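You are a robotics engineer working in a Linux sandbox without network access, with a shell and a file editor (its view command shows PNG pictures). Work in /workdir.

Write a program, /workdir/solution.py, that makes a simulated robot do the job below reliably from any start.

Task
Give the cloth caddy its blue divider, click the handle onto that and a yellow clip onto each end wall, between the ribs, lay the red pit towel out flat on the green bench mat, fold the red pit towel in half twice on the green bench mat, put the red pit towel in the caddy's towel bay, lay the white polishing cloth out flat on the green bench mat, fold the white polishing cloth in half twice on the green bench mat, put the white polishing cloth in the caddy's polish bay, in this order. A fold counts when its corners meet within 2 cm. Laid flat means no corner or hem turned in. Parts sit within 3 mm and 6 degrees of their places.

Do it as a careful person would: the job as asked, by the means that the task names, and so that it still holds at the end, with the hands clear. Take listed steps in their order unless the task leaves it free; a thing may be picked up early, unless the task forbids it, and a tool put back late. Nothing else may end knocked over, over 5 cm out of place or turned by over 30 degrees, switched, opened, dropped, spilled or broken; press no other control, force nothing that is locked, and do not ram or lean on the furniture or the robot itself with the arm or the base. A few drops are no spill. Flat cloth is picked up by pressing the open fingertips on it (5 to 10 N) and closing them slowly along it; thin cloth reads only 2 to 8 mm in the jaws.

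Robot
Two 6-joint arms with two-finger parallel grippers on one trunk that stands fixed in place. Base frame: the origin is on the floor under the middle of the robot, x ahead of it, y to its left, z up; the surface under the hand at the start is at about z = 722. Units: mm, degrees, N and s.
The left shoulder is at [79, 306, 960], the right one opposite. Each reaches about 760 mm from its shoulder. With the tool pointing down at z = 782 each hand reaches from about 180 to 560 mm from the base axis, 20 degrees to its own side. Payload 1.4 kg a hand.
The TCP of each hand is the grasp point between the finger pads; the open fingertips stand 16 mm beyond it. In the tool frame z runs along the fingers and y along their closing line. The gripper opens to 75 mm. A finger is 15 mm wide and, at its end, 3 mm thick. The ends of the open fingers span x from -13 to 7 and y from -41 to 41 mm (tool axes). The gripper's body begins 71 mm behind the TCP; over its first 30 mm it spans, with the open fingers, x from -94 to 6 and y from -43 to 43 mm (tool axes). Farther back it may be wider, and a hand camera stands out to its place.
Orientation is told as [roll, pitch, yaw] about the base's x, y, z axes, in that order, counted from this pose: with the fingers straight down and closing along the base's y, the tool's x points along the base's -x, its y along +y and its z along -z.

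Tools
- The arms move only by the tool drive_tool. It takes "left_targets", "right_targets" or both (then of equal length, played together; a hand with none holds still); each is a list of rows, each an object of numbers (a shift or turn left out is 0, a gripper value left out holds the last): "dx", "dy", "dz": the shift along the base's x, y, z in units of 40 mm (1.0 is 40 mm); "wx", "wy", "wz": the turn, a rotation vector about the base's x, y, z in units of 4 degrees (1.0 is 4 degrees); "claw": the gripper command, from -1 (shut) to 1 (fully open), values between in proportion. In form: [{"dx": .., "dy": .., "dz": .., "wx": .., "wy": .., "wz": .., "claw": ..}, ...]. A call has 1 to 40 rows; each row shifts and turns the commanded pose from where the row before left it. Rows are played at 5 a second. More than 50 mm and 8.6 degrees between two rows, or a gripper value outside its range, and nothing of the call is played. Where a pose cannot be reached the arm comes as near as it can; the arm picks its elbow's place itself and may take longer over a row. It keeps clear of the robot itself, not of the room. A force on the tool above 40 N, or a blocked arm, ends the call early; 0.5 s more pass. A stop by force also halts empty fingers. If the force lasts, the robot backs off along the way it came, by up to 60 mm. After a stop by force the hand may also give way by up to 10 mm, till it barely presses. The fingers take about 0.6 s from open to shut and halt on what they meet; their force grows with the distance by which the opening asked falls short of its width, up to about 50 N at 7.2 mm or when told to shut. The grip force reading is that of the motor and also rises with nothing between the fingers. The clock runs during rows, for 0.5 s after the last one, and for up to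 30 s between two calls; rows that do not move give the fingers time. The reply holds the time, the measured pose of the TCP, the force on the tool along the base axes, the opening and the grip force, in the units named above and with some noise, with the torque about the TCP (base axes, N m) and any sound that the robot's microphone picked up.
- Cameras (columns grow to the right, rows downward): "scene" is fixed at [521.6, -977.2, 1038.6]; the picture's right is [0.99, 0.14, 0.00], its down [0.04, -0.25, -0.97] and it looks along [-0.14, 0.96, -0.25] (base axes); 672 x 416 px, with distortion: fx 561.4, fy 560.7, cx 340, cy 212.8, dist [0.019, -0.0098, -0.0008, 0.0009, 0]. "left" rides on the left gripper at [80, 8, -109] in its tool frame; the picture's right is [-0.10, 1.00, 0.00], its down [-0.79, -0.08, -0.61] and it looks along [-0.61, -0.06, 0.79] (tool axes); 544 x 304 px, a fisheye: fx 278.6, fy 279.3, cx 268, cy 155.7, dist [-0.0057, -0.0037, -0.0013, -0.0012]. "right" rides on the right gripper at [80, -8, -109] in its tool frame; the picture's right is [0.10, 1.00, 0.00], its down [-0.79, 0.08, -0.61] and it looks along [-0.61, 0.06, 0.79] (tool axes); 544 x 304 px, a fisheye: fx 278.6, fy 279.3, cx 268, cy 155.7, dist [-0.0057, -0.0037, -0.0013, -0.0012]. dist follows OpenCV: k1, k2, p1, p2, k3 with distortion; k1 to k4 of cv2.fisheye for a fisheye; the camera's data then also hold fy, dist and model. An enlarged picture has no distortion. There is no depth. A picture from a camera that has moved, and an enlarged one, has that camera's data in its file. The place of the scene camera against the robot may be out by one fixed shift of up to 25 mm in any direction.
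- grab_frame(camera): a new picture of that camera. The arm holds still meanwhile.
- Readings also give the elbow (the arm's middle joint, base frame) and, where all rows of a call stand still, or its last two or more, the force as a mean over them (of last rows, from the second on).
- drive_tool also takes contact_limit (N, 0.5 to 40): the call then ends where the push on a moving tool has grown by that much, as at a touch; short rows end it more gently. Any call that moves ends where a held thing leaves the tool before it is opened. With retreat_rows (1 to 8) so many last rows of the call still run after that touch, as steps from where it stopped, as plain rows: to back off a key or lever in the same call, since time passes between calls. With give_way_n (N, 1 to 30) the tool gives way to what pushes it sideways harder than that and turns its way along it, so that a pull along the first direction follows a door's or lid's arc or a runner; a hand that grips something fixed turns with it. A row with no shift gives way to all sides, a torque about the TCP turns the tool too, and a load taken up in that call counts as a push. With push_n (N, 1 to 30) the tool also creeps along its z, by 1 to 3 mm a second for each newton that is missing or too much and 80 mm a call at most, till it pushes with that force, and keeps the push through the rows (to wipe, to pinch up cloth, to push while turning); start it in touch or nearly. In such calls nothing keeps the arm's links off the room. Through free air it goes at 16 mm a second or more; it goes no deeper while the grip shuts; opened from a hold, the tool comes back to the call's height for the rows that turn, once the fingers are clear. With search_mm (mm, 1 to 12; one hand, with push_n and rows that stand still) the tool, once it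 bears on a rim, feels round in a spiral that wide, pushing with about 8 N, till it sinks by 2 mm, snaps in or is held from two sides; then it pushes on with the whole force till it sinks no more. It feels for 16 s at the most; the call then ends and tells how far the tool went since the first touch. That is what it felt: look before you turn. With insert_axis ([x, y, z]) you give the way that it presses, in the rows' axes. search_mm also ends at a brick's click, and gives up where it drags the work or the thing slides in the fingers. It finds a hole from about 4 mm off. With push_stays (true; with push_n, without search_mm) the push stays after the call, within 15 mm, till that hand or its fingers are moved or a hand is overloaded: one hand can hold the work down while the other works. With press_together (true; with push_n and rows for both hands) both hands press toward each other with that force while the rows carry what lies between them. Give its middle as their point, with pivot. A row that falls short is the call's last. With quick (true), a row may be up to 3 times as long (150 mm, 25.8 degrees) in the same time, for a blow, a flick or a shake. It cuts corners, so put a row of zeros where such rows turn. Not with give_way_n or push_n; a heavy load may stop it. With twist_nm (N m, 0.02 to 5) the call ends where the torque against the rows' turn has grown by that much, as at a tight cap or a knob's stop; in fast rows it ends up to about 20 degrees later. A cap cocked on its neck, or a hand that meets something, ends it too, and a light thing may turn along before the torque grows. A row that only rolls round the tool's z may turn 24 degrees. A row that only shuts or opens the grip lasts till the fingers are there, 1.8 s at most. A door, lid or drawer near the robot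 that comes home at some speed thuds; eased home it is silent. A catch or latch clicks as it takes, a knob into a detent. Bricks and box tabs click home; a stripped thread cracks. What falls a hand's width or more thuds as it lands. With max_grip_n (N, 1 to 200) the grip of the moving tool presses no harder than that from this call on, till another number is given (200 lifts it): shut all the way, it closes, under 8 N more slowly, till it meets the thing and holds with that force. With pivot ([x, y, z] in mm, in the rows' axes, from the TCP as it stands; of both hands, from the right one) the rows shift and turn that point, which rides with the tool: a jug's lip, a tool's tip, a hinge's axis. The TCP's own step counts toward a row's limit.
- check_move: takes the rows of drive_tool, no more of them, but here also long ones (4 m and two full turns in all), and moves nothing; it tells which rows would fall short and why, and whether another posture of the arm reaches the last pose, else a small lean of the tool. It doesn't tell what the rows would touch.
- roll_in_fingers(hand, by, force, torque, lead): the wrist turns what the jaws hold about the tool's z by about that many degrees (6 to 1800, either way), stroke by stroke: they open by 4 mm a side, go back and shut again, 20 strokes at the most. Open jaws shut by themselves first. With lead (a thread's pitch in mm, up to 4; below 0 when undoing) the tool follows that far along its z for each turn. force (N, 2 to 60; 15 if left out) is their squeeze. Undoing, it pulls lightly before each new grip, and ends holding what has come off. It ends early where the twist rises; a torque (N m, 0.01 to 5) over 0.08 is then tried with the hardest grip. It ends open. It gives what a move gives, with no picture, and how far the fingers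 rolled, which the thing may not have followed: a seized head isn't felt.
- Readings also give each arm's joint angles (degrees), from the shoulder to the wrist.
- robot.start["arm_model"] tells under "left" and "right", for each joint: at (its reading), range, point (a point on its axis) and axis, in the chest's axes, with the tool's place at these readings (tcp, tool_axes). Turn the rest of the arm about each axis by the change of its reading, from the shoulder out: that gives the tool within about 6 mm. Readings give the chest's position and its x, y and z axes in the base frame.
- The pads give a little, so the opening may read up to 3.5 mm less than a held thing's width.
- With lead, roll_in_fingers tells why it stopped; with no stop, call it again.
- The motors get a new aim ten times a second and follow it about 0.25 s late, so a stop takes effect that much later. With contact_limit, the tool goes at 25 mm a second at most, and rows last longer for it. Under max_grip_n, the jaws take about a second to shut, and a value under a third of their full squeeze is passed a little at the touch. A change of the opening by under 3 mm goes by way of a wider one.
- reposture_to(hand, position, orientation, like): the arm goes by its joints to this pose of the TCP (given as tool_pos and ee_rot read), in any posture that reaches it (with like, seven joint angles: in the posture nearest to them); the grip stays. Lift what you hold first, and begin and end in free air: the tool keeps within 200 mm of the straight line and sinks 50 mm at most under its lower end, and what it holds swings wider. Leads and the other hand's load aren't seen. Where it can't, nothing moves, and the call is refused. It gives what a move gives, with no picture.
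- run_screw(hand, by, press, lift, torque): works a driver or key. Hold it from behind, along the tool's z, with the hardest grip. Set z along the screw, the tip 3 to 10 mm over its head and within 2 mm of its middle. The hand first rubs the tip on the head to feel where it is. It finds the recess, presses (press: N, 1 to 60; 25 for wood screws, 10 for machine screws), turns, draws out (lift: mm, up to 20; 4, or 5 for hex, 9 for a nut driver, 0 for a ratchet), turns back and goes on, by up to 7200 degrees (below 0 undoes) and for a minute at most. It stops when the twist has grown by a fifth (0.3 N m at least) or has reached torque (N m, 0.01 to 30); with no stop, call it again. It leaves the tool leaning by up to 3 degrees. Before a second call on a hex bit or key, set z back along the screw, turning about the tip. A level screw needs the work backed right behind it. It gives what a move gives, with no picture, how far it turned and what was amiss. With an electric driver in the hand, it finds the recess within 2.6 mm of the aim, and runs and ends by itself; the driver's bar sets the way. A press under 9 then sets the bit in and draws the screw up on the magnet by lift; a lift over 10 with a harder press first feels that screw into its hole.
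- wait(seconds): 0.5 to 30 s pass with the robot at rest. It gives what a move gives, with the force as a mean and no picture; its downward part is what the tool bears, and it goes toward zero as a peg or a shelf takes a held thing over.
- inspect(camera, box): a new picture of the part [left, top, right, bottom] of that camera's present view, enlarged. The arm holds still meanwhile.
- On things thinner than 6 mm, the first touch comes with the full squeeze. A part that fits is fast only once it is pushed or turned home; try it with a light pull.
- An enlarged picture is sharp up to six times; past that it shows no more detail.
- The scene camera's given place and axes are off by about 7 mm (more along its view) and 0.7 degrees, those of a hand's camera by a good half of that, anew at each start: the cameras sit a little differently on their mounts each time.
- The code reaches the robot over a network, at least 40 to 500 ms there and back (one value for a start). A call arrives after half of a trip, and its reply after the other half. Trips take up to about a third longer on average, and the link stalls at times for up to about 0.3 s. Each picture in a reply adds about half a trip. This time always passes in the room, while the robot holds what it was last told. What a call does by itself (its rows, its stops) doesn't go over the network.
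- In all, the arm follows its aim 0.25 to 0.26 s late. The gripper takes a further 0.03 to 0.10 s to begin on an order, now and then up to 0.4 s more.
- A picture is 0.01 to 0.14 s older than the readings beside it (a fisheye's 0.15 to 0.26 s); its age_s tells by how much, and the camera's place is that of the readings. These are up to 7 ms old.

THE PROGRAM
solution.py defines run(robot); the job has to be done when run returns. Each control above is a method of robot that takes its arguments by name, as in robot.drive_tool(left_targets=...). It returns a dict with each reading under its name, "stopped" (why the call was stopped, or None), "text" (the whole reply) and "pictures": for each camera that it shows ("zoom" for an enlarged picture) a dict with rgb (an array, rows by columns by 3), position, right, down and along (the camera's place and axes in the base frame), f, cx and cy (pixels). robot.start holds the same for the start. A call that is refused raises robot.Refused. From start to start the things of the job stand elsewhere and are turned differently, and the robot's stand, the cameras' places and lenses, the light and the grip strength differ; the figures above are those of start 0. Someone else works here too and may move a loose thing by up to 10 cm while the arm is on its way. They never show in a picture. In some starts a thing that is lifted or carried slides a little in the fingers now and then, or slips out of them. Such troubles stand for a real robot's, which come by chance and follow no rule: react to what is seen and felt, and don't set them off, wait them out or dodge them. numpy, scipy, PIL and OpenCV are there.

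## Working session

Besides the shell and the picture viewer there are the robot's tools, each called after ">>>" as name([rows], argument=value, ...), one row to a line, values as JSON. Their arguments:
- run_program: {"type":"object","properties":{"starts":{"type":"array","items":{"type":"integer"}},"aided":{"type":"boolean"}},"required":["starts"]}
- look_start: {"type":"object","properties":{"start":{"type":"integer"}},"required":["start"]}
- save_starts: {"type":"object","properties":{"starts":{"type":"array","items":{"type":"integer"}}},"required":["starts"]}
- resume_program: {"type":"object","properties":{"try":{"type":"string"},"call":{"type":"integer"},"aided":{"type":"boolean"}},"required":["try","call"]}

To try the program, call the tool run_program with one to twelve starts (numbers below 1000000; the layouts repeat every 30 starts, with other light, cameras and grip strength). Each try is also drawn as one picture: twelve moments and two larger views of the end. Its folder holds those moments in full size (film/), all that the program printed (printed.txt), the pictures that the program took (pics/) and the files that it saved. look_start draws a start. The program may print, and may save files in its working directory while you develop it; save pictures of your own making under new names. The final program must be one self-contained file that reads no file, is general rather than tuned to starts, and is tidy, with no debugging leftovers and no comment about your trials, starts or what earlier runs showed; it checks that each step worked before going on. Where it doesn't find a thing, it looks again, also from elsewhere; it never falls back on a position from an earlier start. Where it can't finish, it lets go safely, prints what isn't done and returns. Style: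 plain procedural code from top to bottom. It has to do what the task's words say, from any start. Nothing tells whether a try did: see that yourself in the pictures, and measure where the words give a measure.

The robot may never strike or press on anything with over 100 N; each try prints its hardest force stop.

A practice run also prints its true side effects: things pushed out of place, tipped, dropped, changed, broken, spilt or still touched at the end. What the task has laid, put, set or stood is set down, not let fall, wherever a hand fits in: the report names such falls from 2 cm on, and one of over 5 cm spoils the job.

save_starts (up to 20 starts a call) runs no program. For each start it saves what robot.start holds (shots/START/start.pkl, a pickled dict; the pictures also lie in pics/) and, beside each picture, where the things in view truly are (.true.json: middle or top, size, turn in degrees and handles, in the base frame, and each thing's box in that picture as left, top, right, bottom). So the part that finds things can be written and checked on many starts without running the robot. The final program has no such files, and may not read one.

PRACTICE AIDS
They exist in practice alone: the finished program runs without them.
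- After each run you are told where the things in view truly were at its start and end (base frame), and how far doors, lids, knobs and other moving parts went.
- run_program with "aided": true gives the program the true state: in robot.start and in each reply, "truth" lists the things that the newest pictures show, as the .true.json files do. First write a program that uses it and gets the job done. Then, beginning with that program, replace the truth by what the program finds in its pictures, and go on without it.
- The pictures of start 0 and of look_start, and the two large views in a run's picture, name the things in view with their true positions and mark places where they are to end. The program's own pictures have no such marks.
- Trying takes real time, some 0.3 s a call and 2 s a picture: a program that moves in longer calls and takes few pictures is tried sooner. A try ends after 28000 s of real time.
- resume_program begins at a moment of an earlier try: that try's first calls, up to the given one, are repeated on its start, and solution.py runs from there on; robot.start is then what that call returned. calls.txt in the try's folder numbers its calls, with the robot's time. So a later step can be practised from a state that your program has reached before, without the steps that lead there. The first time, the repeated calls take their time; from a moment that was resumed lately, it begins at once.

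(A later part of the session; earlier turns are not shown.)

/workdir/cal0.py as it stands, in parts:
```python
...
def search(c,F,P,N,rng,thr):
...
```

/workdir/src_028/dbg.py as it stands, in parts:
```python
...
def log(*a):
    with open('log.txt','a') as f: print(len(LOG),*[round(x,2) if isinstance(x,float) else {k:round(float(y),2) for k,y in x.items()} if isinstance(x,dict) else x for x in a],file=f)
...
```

```bash
cd /workdir; cat u19.py; cat > u20.py <<'E'
import glob,re,sys,numpy as np
for col in('red','white'):
  R=[]
  for f in sorted(sum([glob.glob(f'runs/{b}_start*/log.txt') for b in sys.argv[1:]],[])):
    cur=None;seen=[];done=False
    for l in open(f):
        m=re.search(r'===== fold (\w+)',l)
        if m: cur=m[1];seen=[];done=False
        m=re.search(r'STACK (\w+) gap (\d+) \((.*?)\)\((.*?)\)\((.*?)\) z',l)
        if m and cur==col:
            v=[int(x) for k in(3,4,5) for x in m[k].split(',')]
            if m[1]=='seen': seen.append((int(m[2]),v))
            if m[1]=='stowed' and not done and seen:
                done=True;print(col,f[5:17],'first',seen[0],'n',len(seen),'last',seen[-1],'end',int(m[2]),v);R.append(np.r_[np.array(v)-seen[-1][1],v])
  print(np.median(R,0))
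E
python3 u20.py 025 026 027 028 029; grep -n "def note_stack" -A22 src/dbg.py
```

```text
import glob,re,sys,numpy as np
for col in ('red','white'):
  for b in sys.argv[1:]:
    D=[]
    for f in sorted(glob.glob(f'runs/{b}_start*/log.txt')):
        prev=None; info=''
        for l in open(f):
            if re.search(r'^\d+ (stow |===== stow)',l): info+=' '+re.sub(' +',' ',l.strip().split(' ',1)[1])[:48]
            m=re.search(r'STACK (\w+) gap (\d+) ((?:\(-?\d+,-?\d+\)){3}) z \[(.*?)\]',l)
            if 'fold red' in l or 'begin red' in l: c='red'
            if 'fold white' in l or 'begin white' in l: c='white'
            if m:
                v=np.array(re.findall(r'-?\d+',m.group(3)),int)
                if m.group(1)=='stowed' and prev is not None and c==col:
                    print(col,f[5:-8],'d',v-prev,'gap',g,m.group(2),info[:110]); D.append(v-prev)
                prev=v; g=m.group(2); info=''
    if D: print('  median',np.median(D,0))
red 025_start150 first (16, [5, 0, 8, -1, -5, -10]) n 1 last (16, [5, 0, 8, -1, -5, -10]) end 15 [6, 5, 9, 5, -6, 4]
red 025_start198 first (23, [6, -9, 2, -6, -15, -18]) n 2 last (20, [9, -6, 6, 2, -11, -9]) end 26 [7, -8, 4, 5, -18, 0]
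red 025_start205 first (11, [5, -6, 5, -3, -6, -4]) n 1 last (11, [5, -6, 5, -3, -6, -4]) end 12 [8, -7, 8, -2, -2, 0]
red 025_start269 first (19, [3, -8, 1, -8, -16, -8]) n 1 last (19, [3, -8, 1, -8, -16, -8]) end 35 [-29, -19, -15, -18, -4, -7]
red 026_start156 first (14, [2, -7, 4, 2, -10, -1]) n 1 last (14, [2, -7, 4, 2, -10, -1]) end 19 [5, -4, 3, 6, -11, 7]
red 026_start164 first (18, [3, -8, 4, -10, -12, -13]) n 1 last (18, [3, -8, 4, -10, -12, -13]) end 78 [52, -20, 76, -13, 77, -11]
red 026_start175 first (17, [3, -3, 1, -8, -13, -9]) n 2 last (16, [13, -3, 13, -9, -1, -8]) end 74 [61, 2, 74, 8, 71, 11]
red 027_start164 first (24, [6, -6, -9, -3, -18, -9]) n 3 last (27, [26, -7, 9, 0, 0, -3]) end 19 [11, -10, 6, -2, -6, -2]
red 027_start175 first (20, [8, -13, 5, 0, -6, 1]) n 1 last (20, [8, -13, 5, 0, -6, 1]) end 21 [13, -15, 8, 1, 2, 3]
red 027_start179 first (19, [13, -11, 6, -3, -6, -7]) n 1 last (19, [13, -11, 6, -3, -6, -7]) end 19 [11, -16, 8, -8, -6, -12]
red 027_start183 first (32, [2, -6, -13, -3, -29, 1]) n 2 last (28, [19, -12, 5, -6, -7, -2]) end 30 [22, -11, 6, -1, -6, 0]
red 027_start205 first (19, [5, -9, 7, -4, -12, -1]) n 1 last (19, [5, -9, 7, -4, -12, -1]) end 17 [11, -8, 11, -1, -4, 1]
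red 028_start240 first (12, [8, -9, 9, -4, -3, -4]) n 1 last (12, [8, -9, 9, -4, -3, -4]) end 20 [12, 4, 9, 13, -6, 13]
red 028_start241 first (19, [11, -4, 15, -10, 2, 4]) n 1 last (19, [11, -4, 15, -10, 2, 4]) end 25 [11, 2, 16, -1, -6, 11]
red 028_start246 first (22, [5, -5, 7, 1, -12, -10]) n 1 last (22, [5, -5, 7, 1, -12, -10]) end 16 [9, 1, 11, 9, -5, 6]
red 028_start247 first (12, [6, -8, 9, 4, -1, 0]) n 1 last (12, [6, -8, 9, 4, -1, 0]) end 24 [9, -11, 3, 9, -7, 7]
red 028_start257 first (20, [4, -1, 16, -12, 0, 0]) n 1 last (20, [4, -1, 16, -12, 0, 0]) end 23 [3, 10, 12, 13, -10, 20]
red 028_start265 first (23, [-4, -1, 5, -1, -18, 1]) n 1 last (23, [-4, -1, 5, -1, -18, 1]) end 31 [-5, 7, -3, 12, -26, 17]
red 028_start272 first (14, [-1, -3, 5, 1, -9, -2]) n 1 last (14, [-1, -3, 5, 1, -9, -2]) end 24 [1, 15, 3, 21, -16, 18]
red 028_start282 first (12, [11, -4, 12, -2, 5, -3]) n 1 last (12, [11, -4, 12, -2, 5, -3]) end 16 [15, 5, 8, 12, 4, 13]
red 028_start294 first (14, [4, -7, 10, -4, -3, 1]) n 1 last (14, [4, -7, 10, -4, -3, 1]) end 22 [10, 3, 14, 16, 4, 22]
red 029_start164 first (21, [17, -12, 16, -8, 8, -16]) n 2 last (16, [12, -7, 8, 1, -3, -2]) end 27 [9, -4, 1, 6, -16, 5]
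red 029_start175 first (14, [4, -7, 8, -2, -6, -2]) n 1 last (14, [4, -7, 8, -2, -6, -2]) end 13 [5, -12, 7, -9, -4, -5]
red 029_start179 first (23, [0, 1, 6, 1, -17, 2]) n 1 last (23, [0, 1, 6, 1, -17, 2]) end 16 [4, 1, 4, 6, -12, 5]
red 029_start205 first (19, [7, -5, 11, -3, -8, 0]) n 1 last (19, [7, -5, 11, -3, -8, 0]) end 23 [10, -3, 5, 5, -12, 3]
[ 3.  2. -1.  5. -1.  7.  9. -4.  8.  5. -6.  5.]
white 025_start150 first (14, [-6, -1, 6, 7, -3, 10]) n 1 last (14, [-6, -1, 6, 7, -3, 10]) end 88 [15, -15, 87, -13, 80, -8]
white 025_start181 first (12, [9, -8, 2, -1, 7, -4]) n 1 last (12, [9, -8, 2, -1, 7, -4]) end 51 [40, -32, 34, -22, 36, -31]
white 025_start187 first (22, [3, -3, -4, 8, -16, 9]) n 2 last (8, [6, -6, 6, -1, -1, -5]) end 67 [10, -4, 56, -29, 59, -31]
white 025_start187 first (26, [-1, -2, -12, 5, -23, 11]) n 2 last (12, [8, -9, 3, -10, -4, -9]) end 22 [-4, 1, -5, -6, -22, 2]
white 025_start191 first (28, [-4, -2, -15, 1, -28, 4]) n 2 last (17, [14, -8, 10, -6, -2, -2]) end 98 [19, -17, -56, -26, 41, -39]
white 025_start191 first (20, [-3, -7, -6, 3, -20, -1]) n 2 last (12, [2, -7, 2, 2, -8, -5]) end 34 [7, -6, 3, -14, 24, -24]
white 025_start198 first (25, [8, -10, -1, 1, -11, 6]) n 2 last (13, [9, -10, 6, -9, -1, -6]) end 65 [42, -19, 56, -33, 42, -15]
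white 025_start209 first (21, [-2, 1, 0, 4, -21, 3]) n 4 last (33, [10, -1, 33, -2, 12, 5]) end 95 [49, 20, 52, 23, 92, 22]
white 025_start209 first (21, [2, 1, -4, -2, -18, -5]) n 2 last (14, [12, 4, 10, 1, -2, 2]) end 25 [23, -2, 25, 2, 9, 6]
white 025_start209 first (23, [-5, 3, -5, -11, -22, -5]) n 2 last (18, [1, 2, 6, -15, -6, -11]) end 24 [-4, 7, -8, -3, -24, 1]
white 025_start227 first (37, [-10, 1, 17, -24, 0, -12]) n 1 last (37, [-10, 1, 17, -24, 0, -12]) end 97 [-7, 1, 82, -34, 90, 3]
white 025_start227 first (19, [-4, -1, -7, -11, -19, -2]) n 1 last (19, [-4, -1, -7, -11, -19, -2]) end 28 [28, -2, 20, -8, 20, 9]
white 025_start230 first (7, [-4, 0, 1, 2, -6, 1]) n 1 last (7, [-4, 0, 1, 2, -6, 1]) end 49 [6, 7, 23, 9, 49, 4]
white 026_start151 first (20, [4, 0, -13, 10, -4, 7]) n 1 last (20, [4, 0, -13, 10, -4, 7]) end 128 [-30, -103, 43, -85, -4, 22]
white 026_start151 first (17, [4, -5, -6, 0, -13, -3]) n 2 last (12, [5, -5, -5, 1, -5, -6]) end 39 [-1, 12, -28, 19, -36, 16]
white 026_start151 first (29, [5, 2, -11, -22, -9, -4]) n 2 last (26, [5, 1, -3, -22, -3, 4]) end 25 [2, -1, 13, -15, 5, 9]
white 026_start153 first (19, [-2, -1, -2, 5, -18, 7]) n 2 last (18, [9, -12, 13, -12, 0, -10]) end 136 [-27, -78, 22, -111, -15, 20]
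white 026_start153 first (20, [-5, -2, -1, 1, -19, 6]) n 2 last (14, [-3, -2, 8, -4, -6, -1]) end 20 [14, 4, 19, 6, 2, 9]
white 026_start153 first (48, [-4, -1, 13, -22, -20, 13]) n 2 last (37, [-1, -4, 18, -27, -9, -1]) end 47 [17, -11, 31, -5, -11, 15]
white 026_start156 first (19, [4, -1, 7, 4, -5, -11]) n 2 last (15, [4, 0, 9, 4, 0, -8]) end 140 [39, -134, 58, -78, -3, -34]
white 026_start157 first (19, [1, -1, -13, 9, -16, 8]) n 2 last (12, [9, -6, 4, -5, 4, -11]) end 23 [15, -6, 18, -14, 3, -10]
white 026_start161 first (22, [11, -5, -10, 2, -8, 1]) n 1 last (22, [11, -5, -10, 2, -8, 1]) end 30 [9, 7, -20, 1, -16, 6]
white 026_start161 first (25, [-8, 4, -8, 7, -23, 11]) n 2 last (14, [4, -4, 10, -6, -4, -3]) end 13 [-3, 2, -8, -9, -6, -11]
white 026_start164 first (14, [-4, 2, 3, -1, -11, 2]) n 2 last (15, [5, 2, 15, -1, 3, 3]) end 66 [40, -48, 41, 18, 17, 14]
white 026_start167 first (22, [1, -6, -12, 10, -21, -6]) n 2 last (25, [1, -4, -10, 19, -16, 4]) end 33 [28, -1, 31, 10, 13, 1]
white 026_start170 first (28, [2, -3, -14, 5, -23, 10]) n 2 last (13, [9, -9, 3, -10, -4, -10]) end 15 [-2, 6, -4, -2, -15, 3]
white 026_start170 first (18, [-2, -2, -9, -5, -18, -2]) n 1 last (18, [-2, -2, -9, -5, -18, -2]) end 30 [8, 9, 2, 8, -22, 4]
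white 026_start230 first (8, [-1, -2, 4, 4, -1, 1]) n 1 last (8, [-1, -2, 4, 4, -1, 1]) end 17 [-1, 9, 6, 16, -4, 14]
white 027_start151 first (14, [4, -6, -3, 4, -4, 5]) n 1 last (14, [4, -6, -3, 4, -4, 5]) end 30 [7, -4, 21, -22, 14, -15]
white 027_start153 first (11, [5, 3, -4, 6, 7, 8]) n 1 last (11, [5, 3, -4, 6, 7, 8]) end 13 [5, -4, -7, -9, 3, -5]
white 027_start157 first (25, [5, -4, -15, 9, -18, 7]) n 2 last (25, [19, -16, 2, -1, 0, -9]) end 25 [7, -6, -17, 1, -13, -10]
white 027_start162 first (10, [1, -5, 2, -6, -6, 0]) n 1 last (10, [1, -5, 2, -6, -6, 0]) end 30 [-6, 1, -7, 1, -22, 20]
white 027_start165 first (18, [-3, 2, -13, -12, -15, 3]) n 1 last (18, [-3, 2, -13, -12, -15, 3]) end 22 [-2, 3, -14, -16, -17, 1]
white 027_start169 first (9, [4, -7, 3, -2, -1, -9]) n 1 last (9, [4, -7, 3, -2, -1, -9]) end 18 [-3, -5, 3, -4, 2, -18]
white 028_start240 first (15, [-5, -1, 3, -2, -11, 3]) n 2 last (15, [-3, -1, 10, -7, -4, -3]) end 25 [0, -8, -6, -4, -25, -4]
white 028_start241 first (9, [1, -8, 7, -6, 0, -3]) n 1 last (9, [1, -8, 7, -6, 0, -3]) end 18 [-9, -6, -3, -9, 3, 7]
white 028_start246 first (14, [4, -8, 3, 4, -1, 5]) n 1 last (14, [4, -8, 3, 4, -1, 5]) end 60 [43, 40, 46, 38, 29, 45]
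white 028_start247 first (12, [-5, -1, 0, -2, -10, 5]) n 2 last (9, [-1, -5, 5, -8, 0, -7]) end 19 [-1, 0, 13, -1, -6, -4]
white 028_start257 first (24, [-10, 2, -19, -15, -6, -5]) n 1 last (24, [-10, 2, -19, -15, -6, -5]) end 44 [-44, 1, -13, -26, -26, -10]
white 028_start265 first (20, [-1, -1, 10, 4, -6, 16]) n 2 last (14, [0, -3, 13, 1, 8, 3]) end 14 [-10, 4, -13, -6, -11, 2]
white 028_start272 first (16, [-9, -3, 0, 0, -14, 8]) n 2 last (13, [-3, -6, 8, -4, -4, 0]) end 25 [-10, -6, -7, 0, -24, -5]
white 028_start282 first (14, [6, -10, 6, -3, -5, -1]) n 1 last (14, [6, -10, 6, -3, -5, -1]) end 23 [-4, -4, -22, -5, -6, 0]
white 028_start294 first (21, [4, -4, 16, 11, 19, 8]) n 2 last (10, [-2, -3, -1, 7, -1, 1]) end 13 [3, 0, 5, -4, -7, -8]
white 029_start151 first (15, [-5, -2, -2, 0, -13, 7]) n 3 last (19, [5, -13, 10, -8, -2, 5]) end 25 [-6, 3, 0, 5, -18, 18]
white 029_start162 first (9, [8, -1, 7, 4, -1, 1]) n 1 last (9, [8, -1, 7, 4, -1, 1]) end 14 [2, 2, 0, 6, -8, 12]
white 029_start165 first (14, [-5, -2, -5, 1, -13, 4]) n 2 last (13, [4, -12, 5, -10, 0, -11]) end 23 [18, 7, 22, 6, 4, 14]
[ 2.   2.   7.   0.  -1.5  3.5  4.  -1.   5.5 -4.5 -3.5  2. ]
114:def note_stack(cloth,what,shape=None,points=None,gap=0,stroke=None):
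115-    w=-frame('mat')[1][:,1];o=own(cloth)[V['order']];B=np.c_[w,np.cross(w,UP)];f=lambda P:''.join('(%d,%d)'%tuple(p) for p in (np.reshape(P,(-1,3))@B).round());x=[]
116-    if what=='strip': log('===== fold2',S['reply']['time_s'],cloth['bite'],list(cloth['fold'].values()));return
117-    if shape: shape['view']['cloth']['order']=list(V['order']);x=['est %d'%gap,f(points-o[0]),'stroke',f(stroke)]
118-    log('STACK',what,'gap',round(gaps_now(cloth,2)),f(o[1:]-o[0]),'z',(o[:,2]-724).round().astype(int),TRUTH[cloth['name']][0]['lies_open'],*x)
119-if MOCK:
120-    _plan=plan
121-    def plan(hand,pose=None,claw=None,step=35,rows=None,push=None): _plan(hand,pose,claw,step,rows,None if S['held'] else push)
```

```bash
cd /workdir; sed -n 16,20p src/d_cloth.py; grep -n "^CADDY\|^RIM\|^FLOOR\|^BAY\|RIM =\|FLOOR =\|MAT_TOP =" src/*.py | head; grep -h " stow " runs/02[5-9]_start*/log.txt | grep -v ===== | awk '{print $4,$5,$6,$7,$8}' | sed 's/\] .*/]/' | sort | uniq -c; grep -n "for ahead, height" -B3 -A2 src_025/d_cloth.py; for f in runs/02[5-9]_start*/log.txt; do python3 - $f <<'E'
import sys,re
t0=0;out=[]
for l in open(sys.argv[1]):
    m=re.search(r'===== (?:begin|put_away|cloth)\w* white.*?([\d.]+)',l)
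    if m: t0=float(m[1])
    m=re.search(r'===== fold (\w+) ([\d.]+)',l)
    if m: out.append((m[1],round(float(m[2]))))
    m=re.search(r'END sim ([\d.]+) real ([\d.]+)',l)
    if m: out.append(('END',m[1],m[2]))
s=int(re.search(r'start(\d+)',sys.argv[1])[1]);print(sys.argv[1][5:17],s%30,t0,out)
E
done; grep -n "def carry_cloth" -A22 src/d_cloth.py; grep -n "def carried" -A12 src/d_cloth.py;  grep -n "def drop_cloth" -A22 src/d_cloth.py; grep -n "def note_held" -A6 src/dbg.py
```

```text
            'aim': (-2, -9), 'skew': [[0, -2], [2, -2]], 'bite': 40, 'trail': 46, 'aside': 15, 'slide': 0, 'release': 28,
            'fold': {'along': 56, 'depth': 56, 'rise': 4.5, 'shift': 1, 'force': 8},
            'lift': {'along': 54, 'depth': 56, 'rise': 7, 'shift': 1.3, 'force': 6}}


src/b_vision.py:4:MAT_TOP, FLOOR, RIM = TABLE + 2, TABLE + 4, TABLE + 44
src/c_parts.py:7:BAY = {'polish': -89.0, 'towel': 89.0}
      1 left 104.27   
      1 left 85.0   
      4 left [-0.0 1.0 0.0]
      5 left [0.0 1.0 0.0]
     16 right 85.0   
      1 right 86.43   
      1 right 87.27   
      1 right 89.44   
      1 right 95.24   
     28 right [ 0.0 -1.0 0.0]
      2 right [ 0.1 -1.0 0.0]
     28 right [-0.0 -1.0 0.0]
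     12 right [-0.0 1.0 0.0]
      2 right [-0.1 -1.0 0.0]
      2 right [-1.0 -0.0 0.0]
      1 right [-1.0 0.0 0.0]
     26 right [0.0 1.0 0.0]
      6 right [0.1 1.0 0.0]
025_start150 0 0 [('red', 325), ('red', 555), ('white', 924), ('white', 1224), ('END', '1343.2', '2796.55')]
025_start181 1 0 [('white', 303), ('END', '1129.4', '2545.92')]
025_start187 7 0 [('white', 214), ('white', 536), ('white', 1006), ('END', '1297.1', '2889.23')]
025_start191 11 0 [('white', 171), ('white', 473), ('END', '1359.3', '2860.81')]
025_start198 18 0 [('red', 386), ('red', 632), ('white', 896), ('white', 1109), ('END', '1235.8', '2556.52')]
025_start205 25 0 [('red', 755), ('red', 1042), ('red', 1384), ('END', '1521.0', '3193.93')]
025_start209 29 0 [('white', 222), ('white', 624), ('white', 1102), ('END', '1266.7', '2708.72')]
025_start213 3 0 [('END', '720.4', '1725.88')]
025_start227 17 0 [('white', 229), ('white', 781), ('END', '1216.4', '2887.6')]
025_start230 20 0 [('white', 222), ('white', 718), ('white', 1292), ('END', '1380.0', '2768.46')]
025_start232 22 0 [('white', 178), ('END', '1027.5', '2684.05')]
025_start269 29 0 [('red', 530), ('red', 756), ('white', 988), ('white', 1200), ('END', '1503.4', '2987.28')]
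026_start151 1 0 [('white', 142), ('white', 556), ('white', 1045), ('END', '1195.7', '2611.57')]
026_start153 3 0 [('white', 252), ('white', 614), ('white', 1139), ('END', '1263.0', '3083.4')]
026_start156 6 0 [('red', 335), ('white', 552), ('END', '716.6', '1458.01')]
026_start157 7 0 [('white', 240), ('white', 462), ('white', 830), ('white', 1235), ('END', '1337.7', '2927.63')]
026_start161 11 0 [('white', 191), ('white', 428), ('white', 907), ('END', '1191.1', '2713.98')]
026_start164 14 0 [('red', 493), ('white', 696), ('END', '865.9', '1763.44')]
026_start167 17 0 [('white', 810), ('END', '1124.1', '2706.28')]
026_start170 20 0 [('white', 293), ('white', 959), ('END', '1093.4', '2587.63')]
026_start175 25 0 [('red', 410), ('red', 762), ('red', 975), ('red', 1239), ('END', '1404.7', '2935.03')]
026_start179 29 0 [('red', 443), ('red', 674), ('red', 1084), ('END', '1349.2', '2903.16')]
026_start183 3 0 [('red', 458), ('red', 676), ('red', 957), ('red', 1207), ('END', '1441.8', '2914.17')]
026_start230 20 0 [('white', 172), ('END', '768.0', '1462.45')]
027_start151 1 0 [('white', 134), ('END', '389.6', '1228.58')]
027_start153 3 0 [('white', 402), ('END', '527.2', '1584.24')]
027_start157 7 0 [('white', 392), ('END', '555.9', '1668.74')]
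027_start162 12 0 [('white', 204), ('END', '414.4', '1343.24')]
027_start164 14 0 [('red', 95), ('red', 364), ('END', '452.0', '1218.99')]
027_start165 15 0 [('white', 236), ('END', '544.6', '1652.39')]
027_start169 19 0 [('white', 246), ('END', '459.3', '1252.44')]
027_start175 25 0 [('red', 102), ('red', 379), ('END', '417.0', '1169.71')]
027_start179 29 0 [('red', 100), ('END', '475.4', '1375.05')]
027_start183 3 0 [('red', 332), ('END', '543.9', '1588.1')]
027_start198 18 0 [('red', 133), ('END', '175.7', '516.95')]
027_start205 25 0 [('red', 264), ('END', '462.9', '1177.83')]
028_start240 0 418.9 [('red', 313), ('white', 550), ('END', '710.6', '1907.37')]
028_start241 1 253.4 [('white', 466), ('red', 673), ('END', '821.2', '2115.43')]
028_start246 6 572.1 [('red', 466), ('white', 818), ('END', '937.9', '2467.76')]
028_start247 7 340.6 [('white', 502), ('white', 972), ('red', 1198), ('END', '1307.9', '3450.15')]
028_start257 17 293.8 [('white', 390), ('red', 569), ('END', '718.1', '1958.11')]
028_start265 25 288.0 [('white', 514), ('red', 791), ('END', '916.5', '2328.03')]
028_start269 29 0 [('END', '430.4', '734.74')]
028_start272 2 504.7 [('red', 400), ('white', 761), ('END', '922.1', '2415.6')]
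028_start273 3 0 [('END', '663.7', '1065.74')]
028_start280 10 0 [('red', 333), ('END', '1229.8', '3547.28')]
028_start282 12 432.1 [('red', 327), ('white', 628), ('END', '749.3', '2042.37')]
028_start294 24 559.8 [('red', 440), ('white', 684), ('white', 1130), ('END', '1298.2', '3372.95')]
029_start151 1 0 [('white', 238), ('END', '440.3', '1176.51')]
029_start157 7 0 [('white', 251), ('END', '339.5', '881.03')]
029_start162 12 0 [('white', 239), ('END', '390.8', '1042.16')]
029_start164 14 0 [('red', 129), ('END', '311.7', '926.33')]
029_start165 15 0 [('white', 241), ('END', '441.0', '1132.9')]
029_start169 19 0 [('END', '359.9', '1052.72')]
029_start175 25 0 [('red', 187), ('END', '334.3', '1017.48')]
029_start179 29 0 [('red', 99), ('END', '230.5', '826.75')]
029_start183 3 0 [('red', 143), ('END', '251.1', '659.19')]
029_start205 25 0 [('red', 129), ('END', '292.3', '855.06')]
029_start269 29 0 [('END', '313.7', '472.68')]
029_start273 3 0 [('END', '284.6', '409.09')]
319:def carry_cloth(ends, step=35, claw=None, push=None):
320-    """Queues straight moves of the fingertips to points; each hand takes up the given rotation as nearly as it can."""
321-    last, _ = roomy(ends)
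322-    count = max(rows_needed(hand, last[hand], step) for hand in ends)
323-    longest = max(len(queue) for queue in S['queue'].values())
324-    for hand in ends:
325-        pause(hand, longest - len(S['queue'][hand]))
326-    for rest in range(count, 0, -1):
327-        poses = last if rest == 1 else roomy({hand: (((rest - 1) * place(goal(hand), TIP) + ends[hand][0]) / rest,
328-                                                     pose_at(hand, ((rest - 1) * S['goal'][hand] + joints_for(hand, last[hand])) / rest)[1]) for hand in ends})[0]
329-        for hand, pose in poses.items():
330-            pose = raised(pose, max(0, -4 - camera_room(hand, pose)))
331-            plan(hand, pose, None if claw is None else S['claw'][hand] + (claw - S['claw'][hand]) / rest, rows=1,
332-                 push=None if push is None else S['push'][hand] + (push - S['push'][hand]) / rest)
333-
334-
335-def shift_hands(hands, shift, step=35, **options):
336-    carry_cloth({hand: (place(goal(hand), TIP) + shift, goal(hand)[1]) for hand in hands}, step, **options)
337-
338-
339-def has_cloth(hand):
340-    return 1.3 < opening(hand) < 30 and S['reply'][hand + '_grasp_force'] > 4
341-
429:def carried(hands):
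430-    """Runs the queued carrying. If it is cut short, sets the cloth down on the mat and tells so."""
431-    if play():
432-        return True
433-    put_back(hands)
434-    return False
435-
436-
437-def upright(rotation):
438-    """The rotation with its lean taken out."""
439-    return turn(unit(np.cross(rotation[:, 2], -UP)) * np.degrees(np.arccos(np.clip(-rotation[2, 2], -1, 1)))) @ rotation
440-
441-
405:def drop_cloth(hands, gap=26, away=np.zeros(3)):
406-    """Opens hands that hold cloth close over the bench, brushes the pinched-up ridge over along a way, and lifts them."""
407-    for hand in hands:
408-        plan(hand, claw=max(gap, opening(hand) + 14 * has_cloth(hand)), rows=2)
409-        pause(hand, 1)
410-    shift_hands(hands, 0.7 * away, 10)
411-    shift_hands(hands, 0.3 * away + 14 * UP, 12)
412-    for _ in range(3):
413-        shift_hands(hands, 50 * UP, 26, claw=max(gap, 44))
414-        if play():
415-            break
416-
417-
418-def put_back(hands):
419-    """Lowers whatever cloth hangs from the hands onto the mat and lets go."""
420-    middle = np.mean([tips(hand) for hand in hands], 0)
421-    holding = np.mean([tips(hand) for hand in hands if has_cloth(hand)] or [middle], 0)
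422-    shift_hands(hands, at_height(work_spot() + [-40, 0, 0], max(middle[2], MAT_TOP + 200)) - (middle + holding) / 2, 25)
423-    play()
424-    shift_hands(hands, (MAT_TOP + 45 - min(tips(hand)[2] for hand in hands)) * UP, 25)
425-    play()
426-    drop_cloth(hands, 40)
427-
76:def note_held(what,ps,*a): log(what,[(rel(tips(p['hand'])),opening(p['hand'])) for p in ps],'own',rel(own(S['cloth'])),*a)
77-def note_tips(cloth,ts):
78-    c=own(cloth)
79-    for t in ts:
80-        d=length((c-t['point'])*FLAT);t['id']=int(d.argmin()) if d.min()<24 else -1
81-    log('tips',[(t['id'],round(float(t['likeness']),1)) for t in ts])
82-def note_pair(a,b):
```

```bash
cd /workdir; grep -n "def pinch_up" -A52 src/d_cloth.py; for s in 028_start246 028_start257 028_start282 029_start165 029_start162; do echo $s; tac runs/$s/log.txt | grep -m1 -A9 "STACK stowed" | tac | cut -c1-200; done
```

```text
376:def pinch_up(pinches, exact=False):
377-    """Presses the open fingertips on the cloth, closes them along it and lifts a little. Tells whether every hand has cloth."""
378-    todo = pinches if approach(pinches) else []
379-    for again in range(2) if todo else ():
380-        if again:
381-            todo = [dict(pinch, force=9, pose=shifted(pinch['pose'], 5 * pinch['inward'])) for pinch in todo]
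382-            for pinch in todo:
383-                plan(pinch['hand'], claw=min(75, pinch['gap'] + 14), rows=2)
384-                plan(pinch['hand'], raised(pinch['pose'], 22), rows=2)
385-            play()
386-        press_on(todo, exact)
387-        for pinch in todo:
388-            hand = pinch['hand']
389-            plan(hand, shifted(goal(hand), pinch['shift'] * (pinch['inner'] - pinch['outer']) * FLAT / 2), 0, rows=int(3 + todo[0]['gap'] / 8))
390-            pause(hand, 2)
391-        play()
392-        note_pinch('shut', todo)
393-        for pinch in todo:
394-            relax(pinch['hand'])
395-            plan(pinch['hand'], raised(goal(pinch['hand']), 16), rows=2)
396-        play()
397-        note_pinch('lifted', todo)
398-        todo = [pinch for pinch in pinches if not has_cloth(pinch['hand'])]
399-        if not todo:
400-            return True
401-    drop_cloth([pinch['hand'] for pinch in pinches])
402-    return False
403-
404-
405-def drop_cloth(hands, gap=26, away=np.zeros(3)):
406-    """Opens hands that hold cloth close over the bench, brushes the pinched-up ridge over along a way, and lifts them."""
407-    for hand in hands:
408-        plan(hand, claw=max(gap, opening(hand) + 14 * has_cloth(hand)), rows=2)
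409-        pause(hand, 1)
410-    shift_hands(hands, 0.7 * away, 10)
411-    shift_hands(hands, 0.3 * away + 14 * UP, 12)
412-    for _ in range(3):
413-        shift_hands(hands, 50 * UP, 26, claw=max(gap, 44))
414-        if play():
415-            break
416-
417-
418-def put_back(hands):
419-    """Lowers whatever cloth hangs from the hands onto the mat and lets go."""
420-    middle = np.mean([tips(hand) for hand in hands], 0)
421-    holding = np.mean([tips(hand) for hand in hands if has_cloth(hand)] or [middle], 0)
422-    shift_hands(hands, at_height(work_spot() + [-40, 0, 0], max(middle[2], MAT_TOP + 200)) - (middle + holding) / 2, 25)
423-    play()
424-    shift_hands(hands, (MAT_TOP + 45 - min(tips(hand)[2] for hand in hands)) * UP, 25)
425-    play()
426-    drop_cloth(hands, 40)
427-
428-
028_start246
449 SHAPE 0.27 True stray 4.01 [129.9 132.8 133.7 131.3]
449   true open 0.26 top 743.0 own [[-90, -119, 3], [-98, -115, 1], [-103, -114, 9], [-102, -118, 9]] d [8, 5, 4, 12, 13, 5]
450 STACK seen gap 14 (4,-8)(3,4)(-1,5) z [1 3 9 9] 0.26 est 11 (0,1)(0,-5)(4,2)(-2,6)(4,2)(0,5) stroke (-2,-6)
450 GAP 11.11
452 shut right open 15.8 tilt 6 dir 88 off [11.3 -1.5  5.3] Fz 10.1 1.4
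453 lifted [3.1] [[-91, -122, 4], [-98, -115, 1], [-105, -112, 9], [-102, -120, 10]]
453 stow 7.63 right [0.0 1.0 0.0] 97.72
454 hanging [([-73, 228, 195], 3.1)] own [[-116, 253, 93], [-115, 276, 95], [-132, 231, 113], [-125, 224, 96]]
455 placed [([-72, 312, 15], 3.1)] own [[-136, 225, 3], [-100, 266, 4], [-141, 241, 8], [-135, 224, 12]]
456 STACK stowed gap 60 (43,40)(46,38)(29,45) z [5 3 9 7] 0.23
028_start257
336 SHAPE 0.26 True stray 8.65 [127.8 143.5 126.9 125.7]
336   true open 0.26 top 755.0 own [[-122, -127, 23], [-122, -127, 3], [-121, -131, 8], [-110, -143, 12]] d [0, 4, 16, 20, 4, 20]
337 STACK seen gap 20 (4,-1)(16,-12)(0,0) z [ 3  8 12 23] 0.26 est 21 (3,2)(5,-3)(15,-14)(1,1)(15,-14)(0,1) stroke (0,0)
337 GAP 21.12
339 shut right open 19.2 tilt 23 dir -84 off [23.7  2.5  8.8] Fz 11.5 2.3
340 lifted [8.2] [[-113, -111, 51], [-115, -128, 12], [-116, -129, 27], [-108, -126, 48]]
340 stow 11.63 right [-0.0 -1.0  0.0] 112.6
341 hanging [([85, 301, 203], 8.1)] own [[37, 305, 205], [51, 299, 178], [44, 294, 185], [41, 284, 202]]
342 placed [([99, 237, 31], 8.0)] own [[51, 239, 38], [69, 225, 7], [58, 224, 18], [56, 220, 39]]
343 STACK stowed gap 23 (3,10)(12,13)(-10,20) z [ 5  8 13 23] 0.25
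028_start282
356 SHAPE 0.26 True stray 4.21 [132.8 132.9 127.9 126.7]
356   true open 0.26 top 743.0 own [[-40, -120, 5], [-50, -114, 5], [-49, -109, 6], [-47, -120, 6]] d [11, 5, 11, 7, 14, 6]
357 STACK seen gap 14 (6,-10)(6,-3)(-5,-1) z [5 5 6 6] 0.26 est 10 (0,3)(1,-7)(5,-4)(-4,1)(5,-4)(-2,0) stroke (2,0)
357 GAP 10.6
359 shut right open 14.7 tilt 6 dir 89 off [ 3.7 -1.3  5.7] Fz 9.1 2.2
360 lifted [3.6] [[-42, -122, 5], [-51, -114, 3], [-50, -116, 7], [-50, -123, 4]]
360 stow 12.33 right [-1.0  0.0  0.0] 87.0
361 hanging [([-22, 258, 187], 4.2)] own [[-16, 211, 88], [-14, 206, 91], [5, 207, 110], [-14, 223, 89]]
362 placed [([-110, 252, 18], 4.3)] own [[-32, 192, 16], [-35, 188, 16], [-39, 192, 15], [-34, 208, 25]]
363 STACK stowed gap 23 (-4,-4)(-22,-5)(-6,0) z [11 11 20 12] 0.24
029_start165
148   true open 0.24 top 755.0 own [[-33, -84, 1], [-25, -68, 13], [-35, -86, 23], [-25, -97, 15]] d [17, 20, 14, 15, 2, 29]
148 STACK stowed gap 29 (16,8)(29,0)(18,10) z [13  1 15 23] 0.24
148 ===== stow 410.8 0 28 2 1
148 STACK before gap 29 (16,8)(29,0)(18,10) z [13  1 15 23] 0.24
150 shut left open 4.3 tilt 44 dir 90 off [14.2  3.7  3.3] Fz 14.8 34.0
151 lifted [4.0] [[-32, -85, 1], [-26, -64, 13], [-38, -67, 25], [-26, -87, 16]]
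151 stow 5.62 left [0.0 1.0 0.0] 103.26
152 hanging [([124, 233, 203], 4.0)] own [[51, 258, 136], [56, 253, 143], [46, 227, 160], [46, 227, 138]]
153 placed [([119, 312, 15], 4.0)] own [[80, 303, 3], [84, 303, 7], [45, 265, 24], [67, 280, 3]]
154 STACK stowed gap 65 (3,11)(22,16)(49,42) z [ 5  3  3 17] 0.21
029_start162
153   true open 0.25 top 766.0 own [[-29, -96, 3], [-28, -97, 1], [-37, -78, 15], [-24, -98, 3]] d [1, 21, 23, 5, 19, 4]
153 STACK stowed gap 24 (-1,1)(1,-4)(-19,9) z [ 1  3  3 15] 0.25
153 ===== stow 364.9 0 52 2 1
153 STACK before gap 24 (-1,1)(1,-4)(-19,9) z [ 1  3  3 15] 0.25
155 shut right open 12.7 tilt 6 dir 86 off [ 4.0 -1.5  5.9] Fz 8.4 1.7
156 lifted [6.1] [[-30, -99, 3], [-28, -96, 1], [-32, -88, 16], [-22, -105, 3]]
156 stow 9.93 right [0.0 1.0 0.0] 88.05
157 hanging [([115, 226, 190], 6.3)] own [[89, 241, 84], [89, 243, 83], [82, 223, 101], [100, 237, 86]]
158 placed [([116, 309, 13], 6.3)] own [[73, 220, 5], [76, 221, 3], [68, 233, 18], [86, 216, 6]]
159 STACK stowed gap 22 (1,3)(5,-9)(-9,8) z [ 3  5  5 15] 0.25
```

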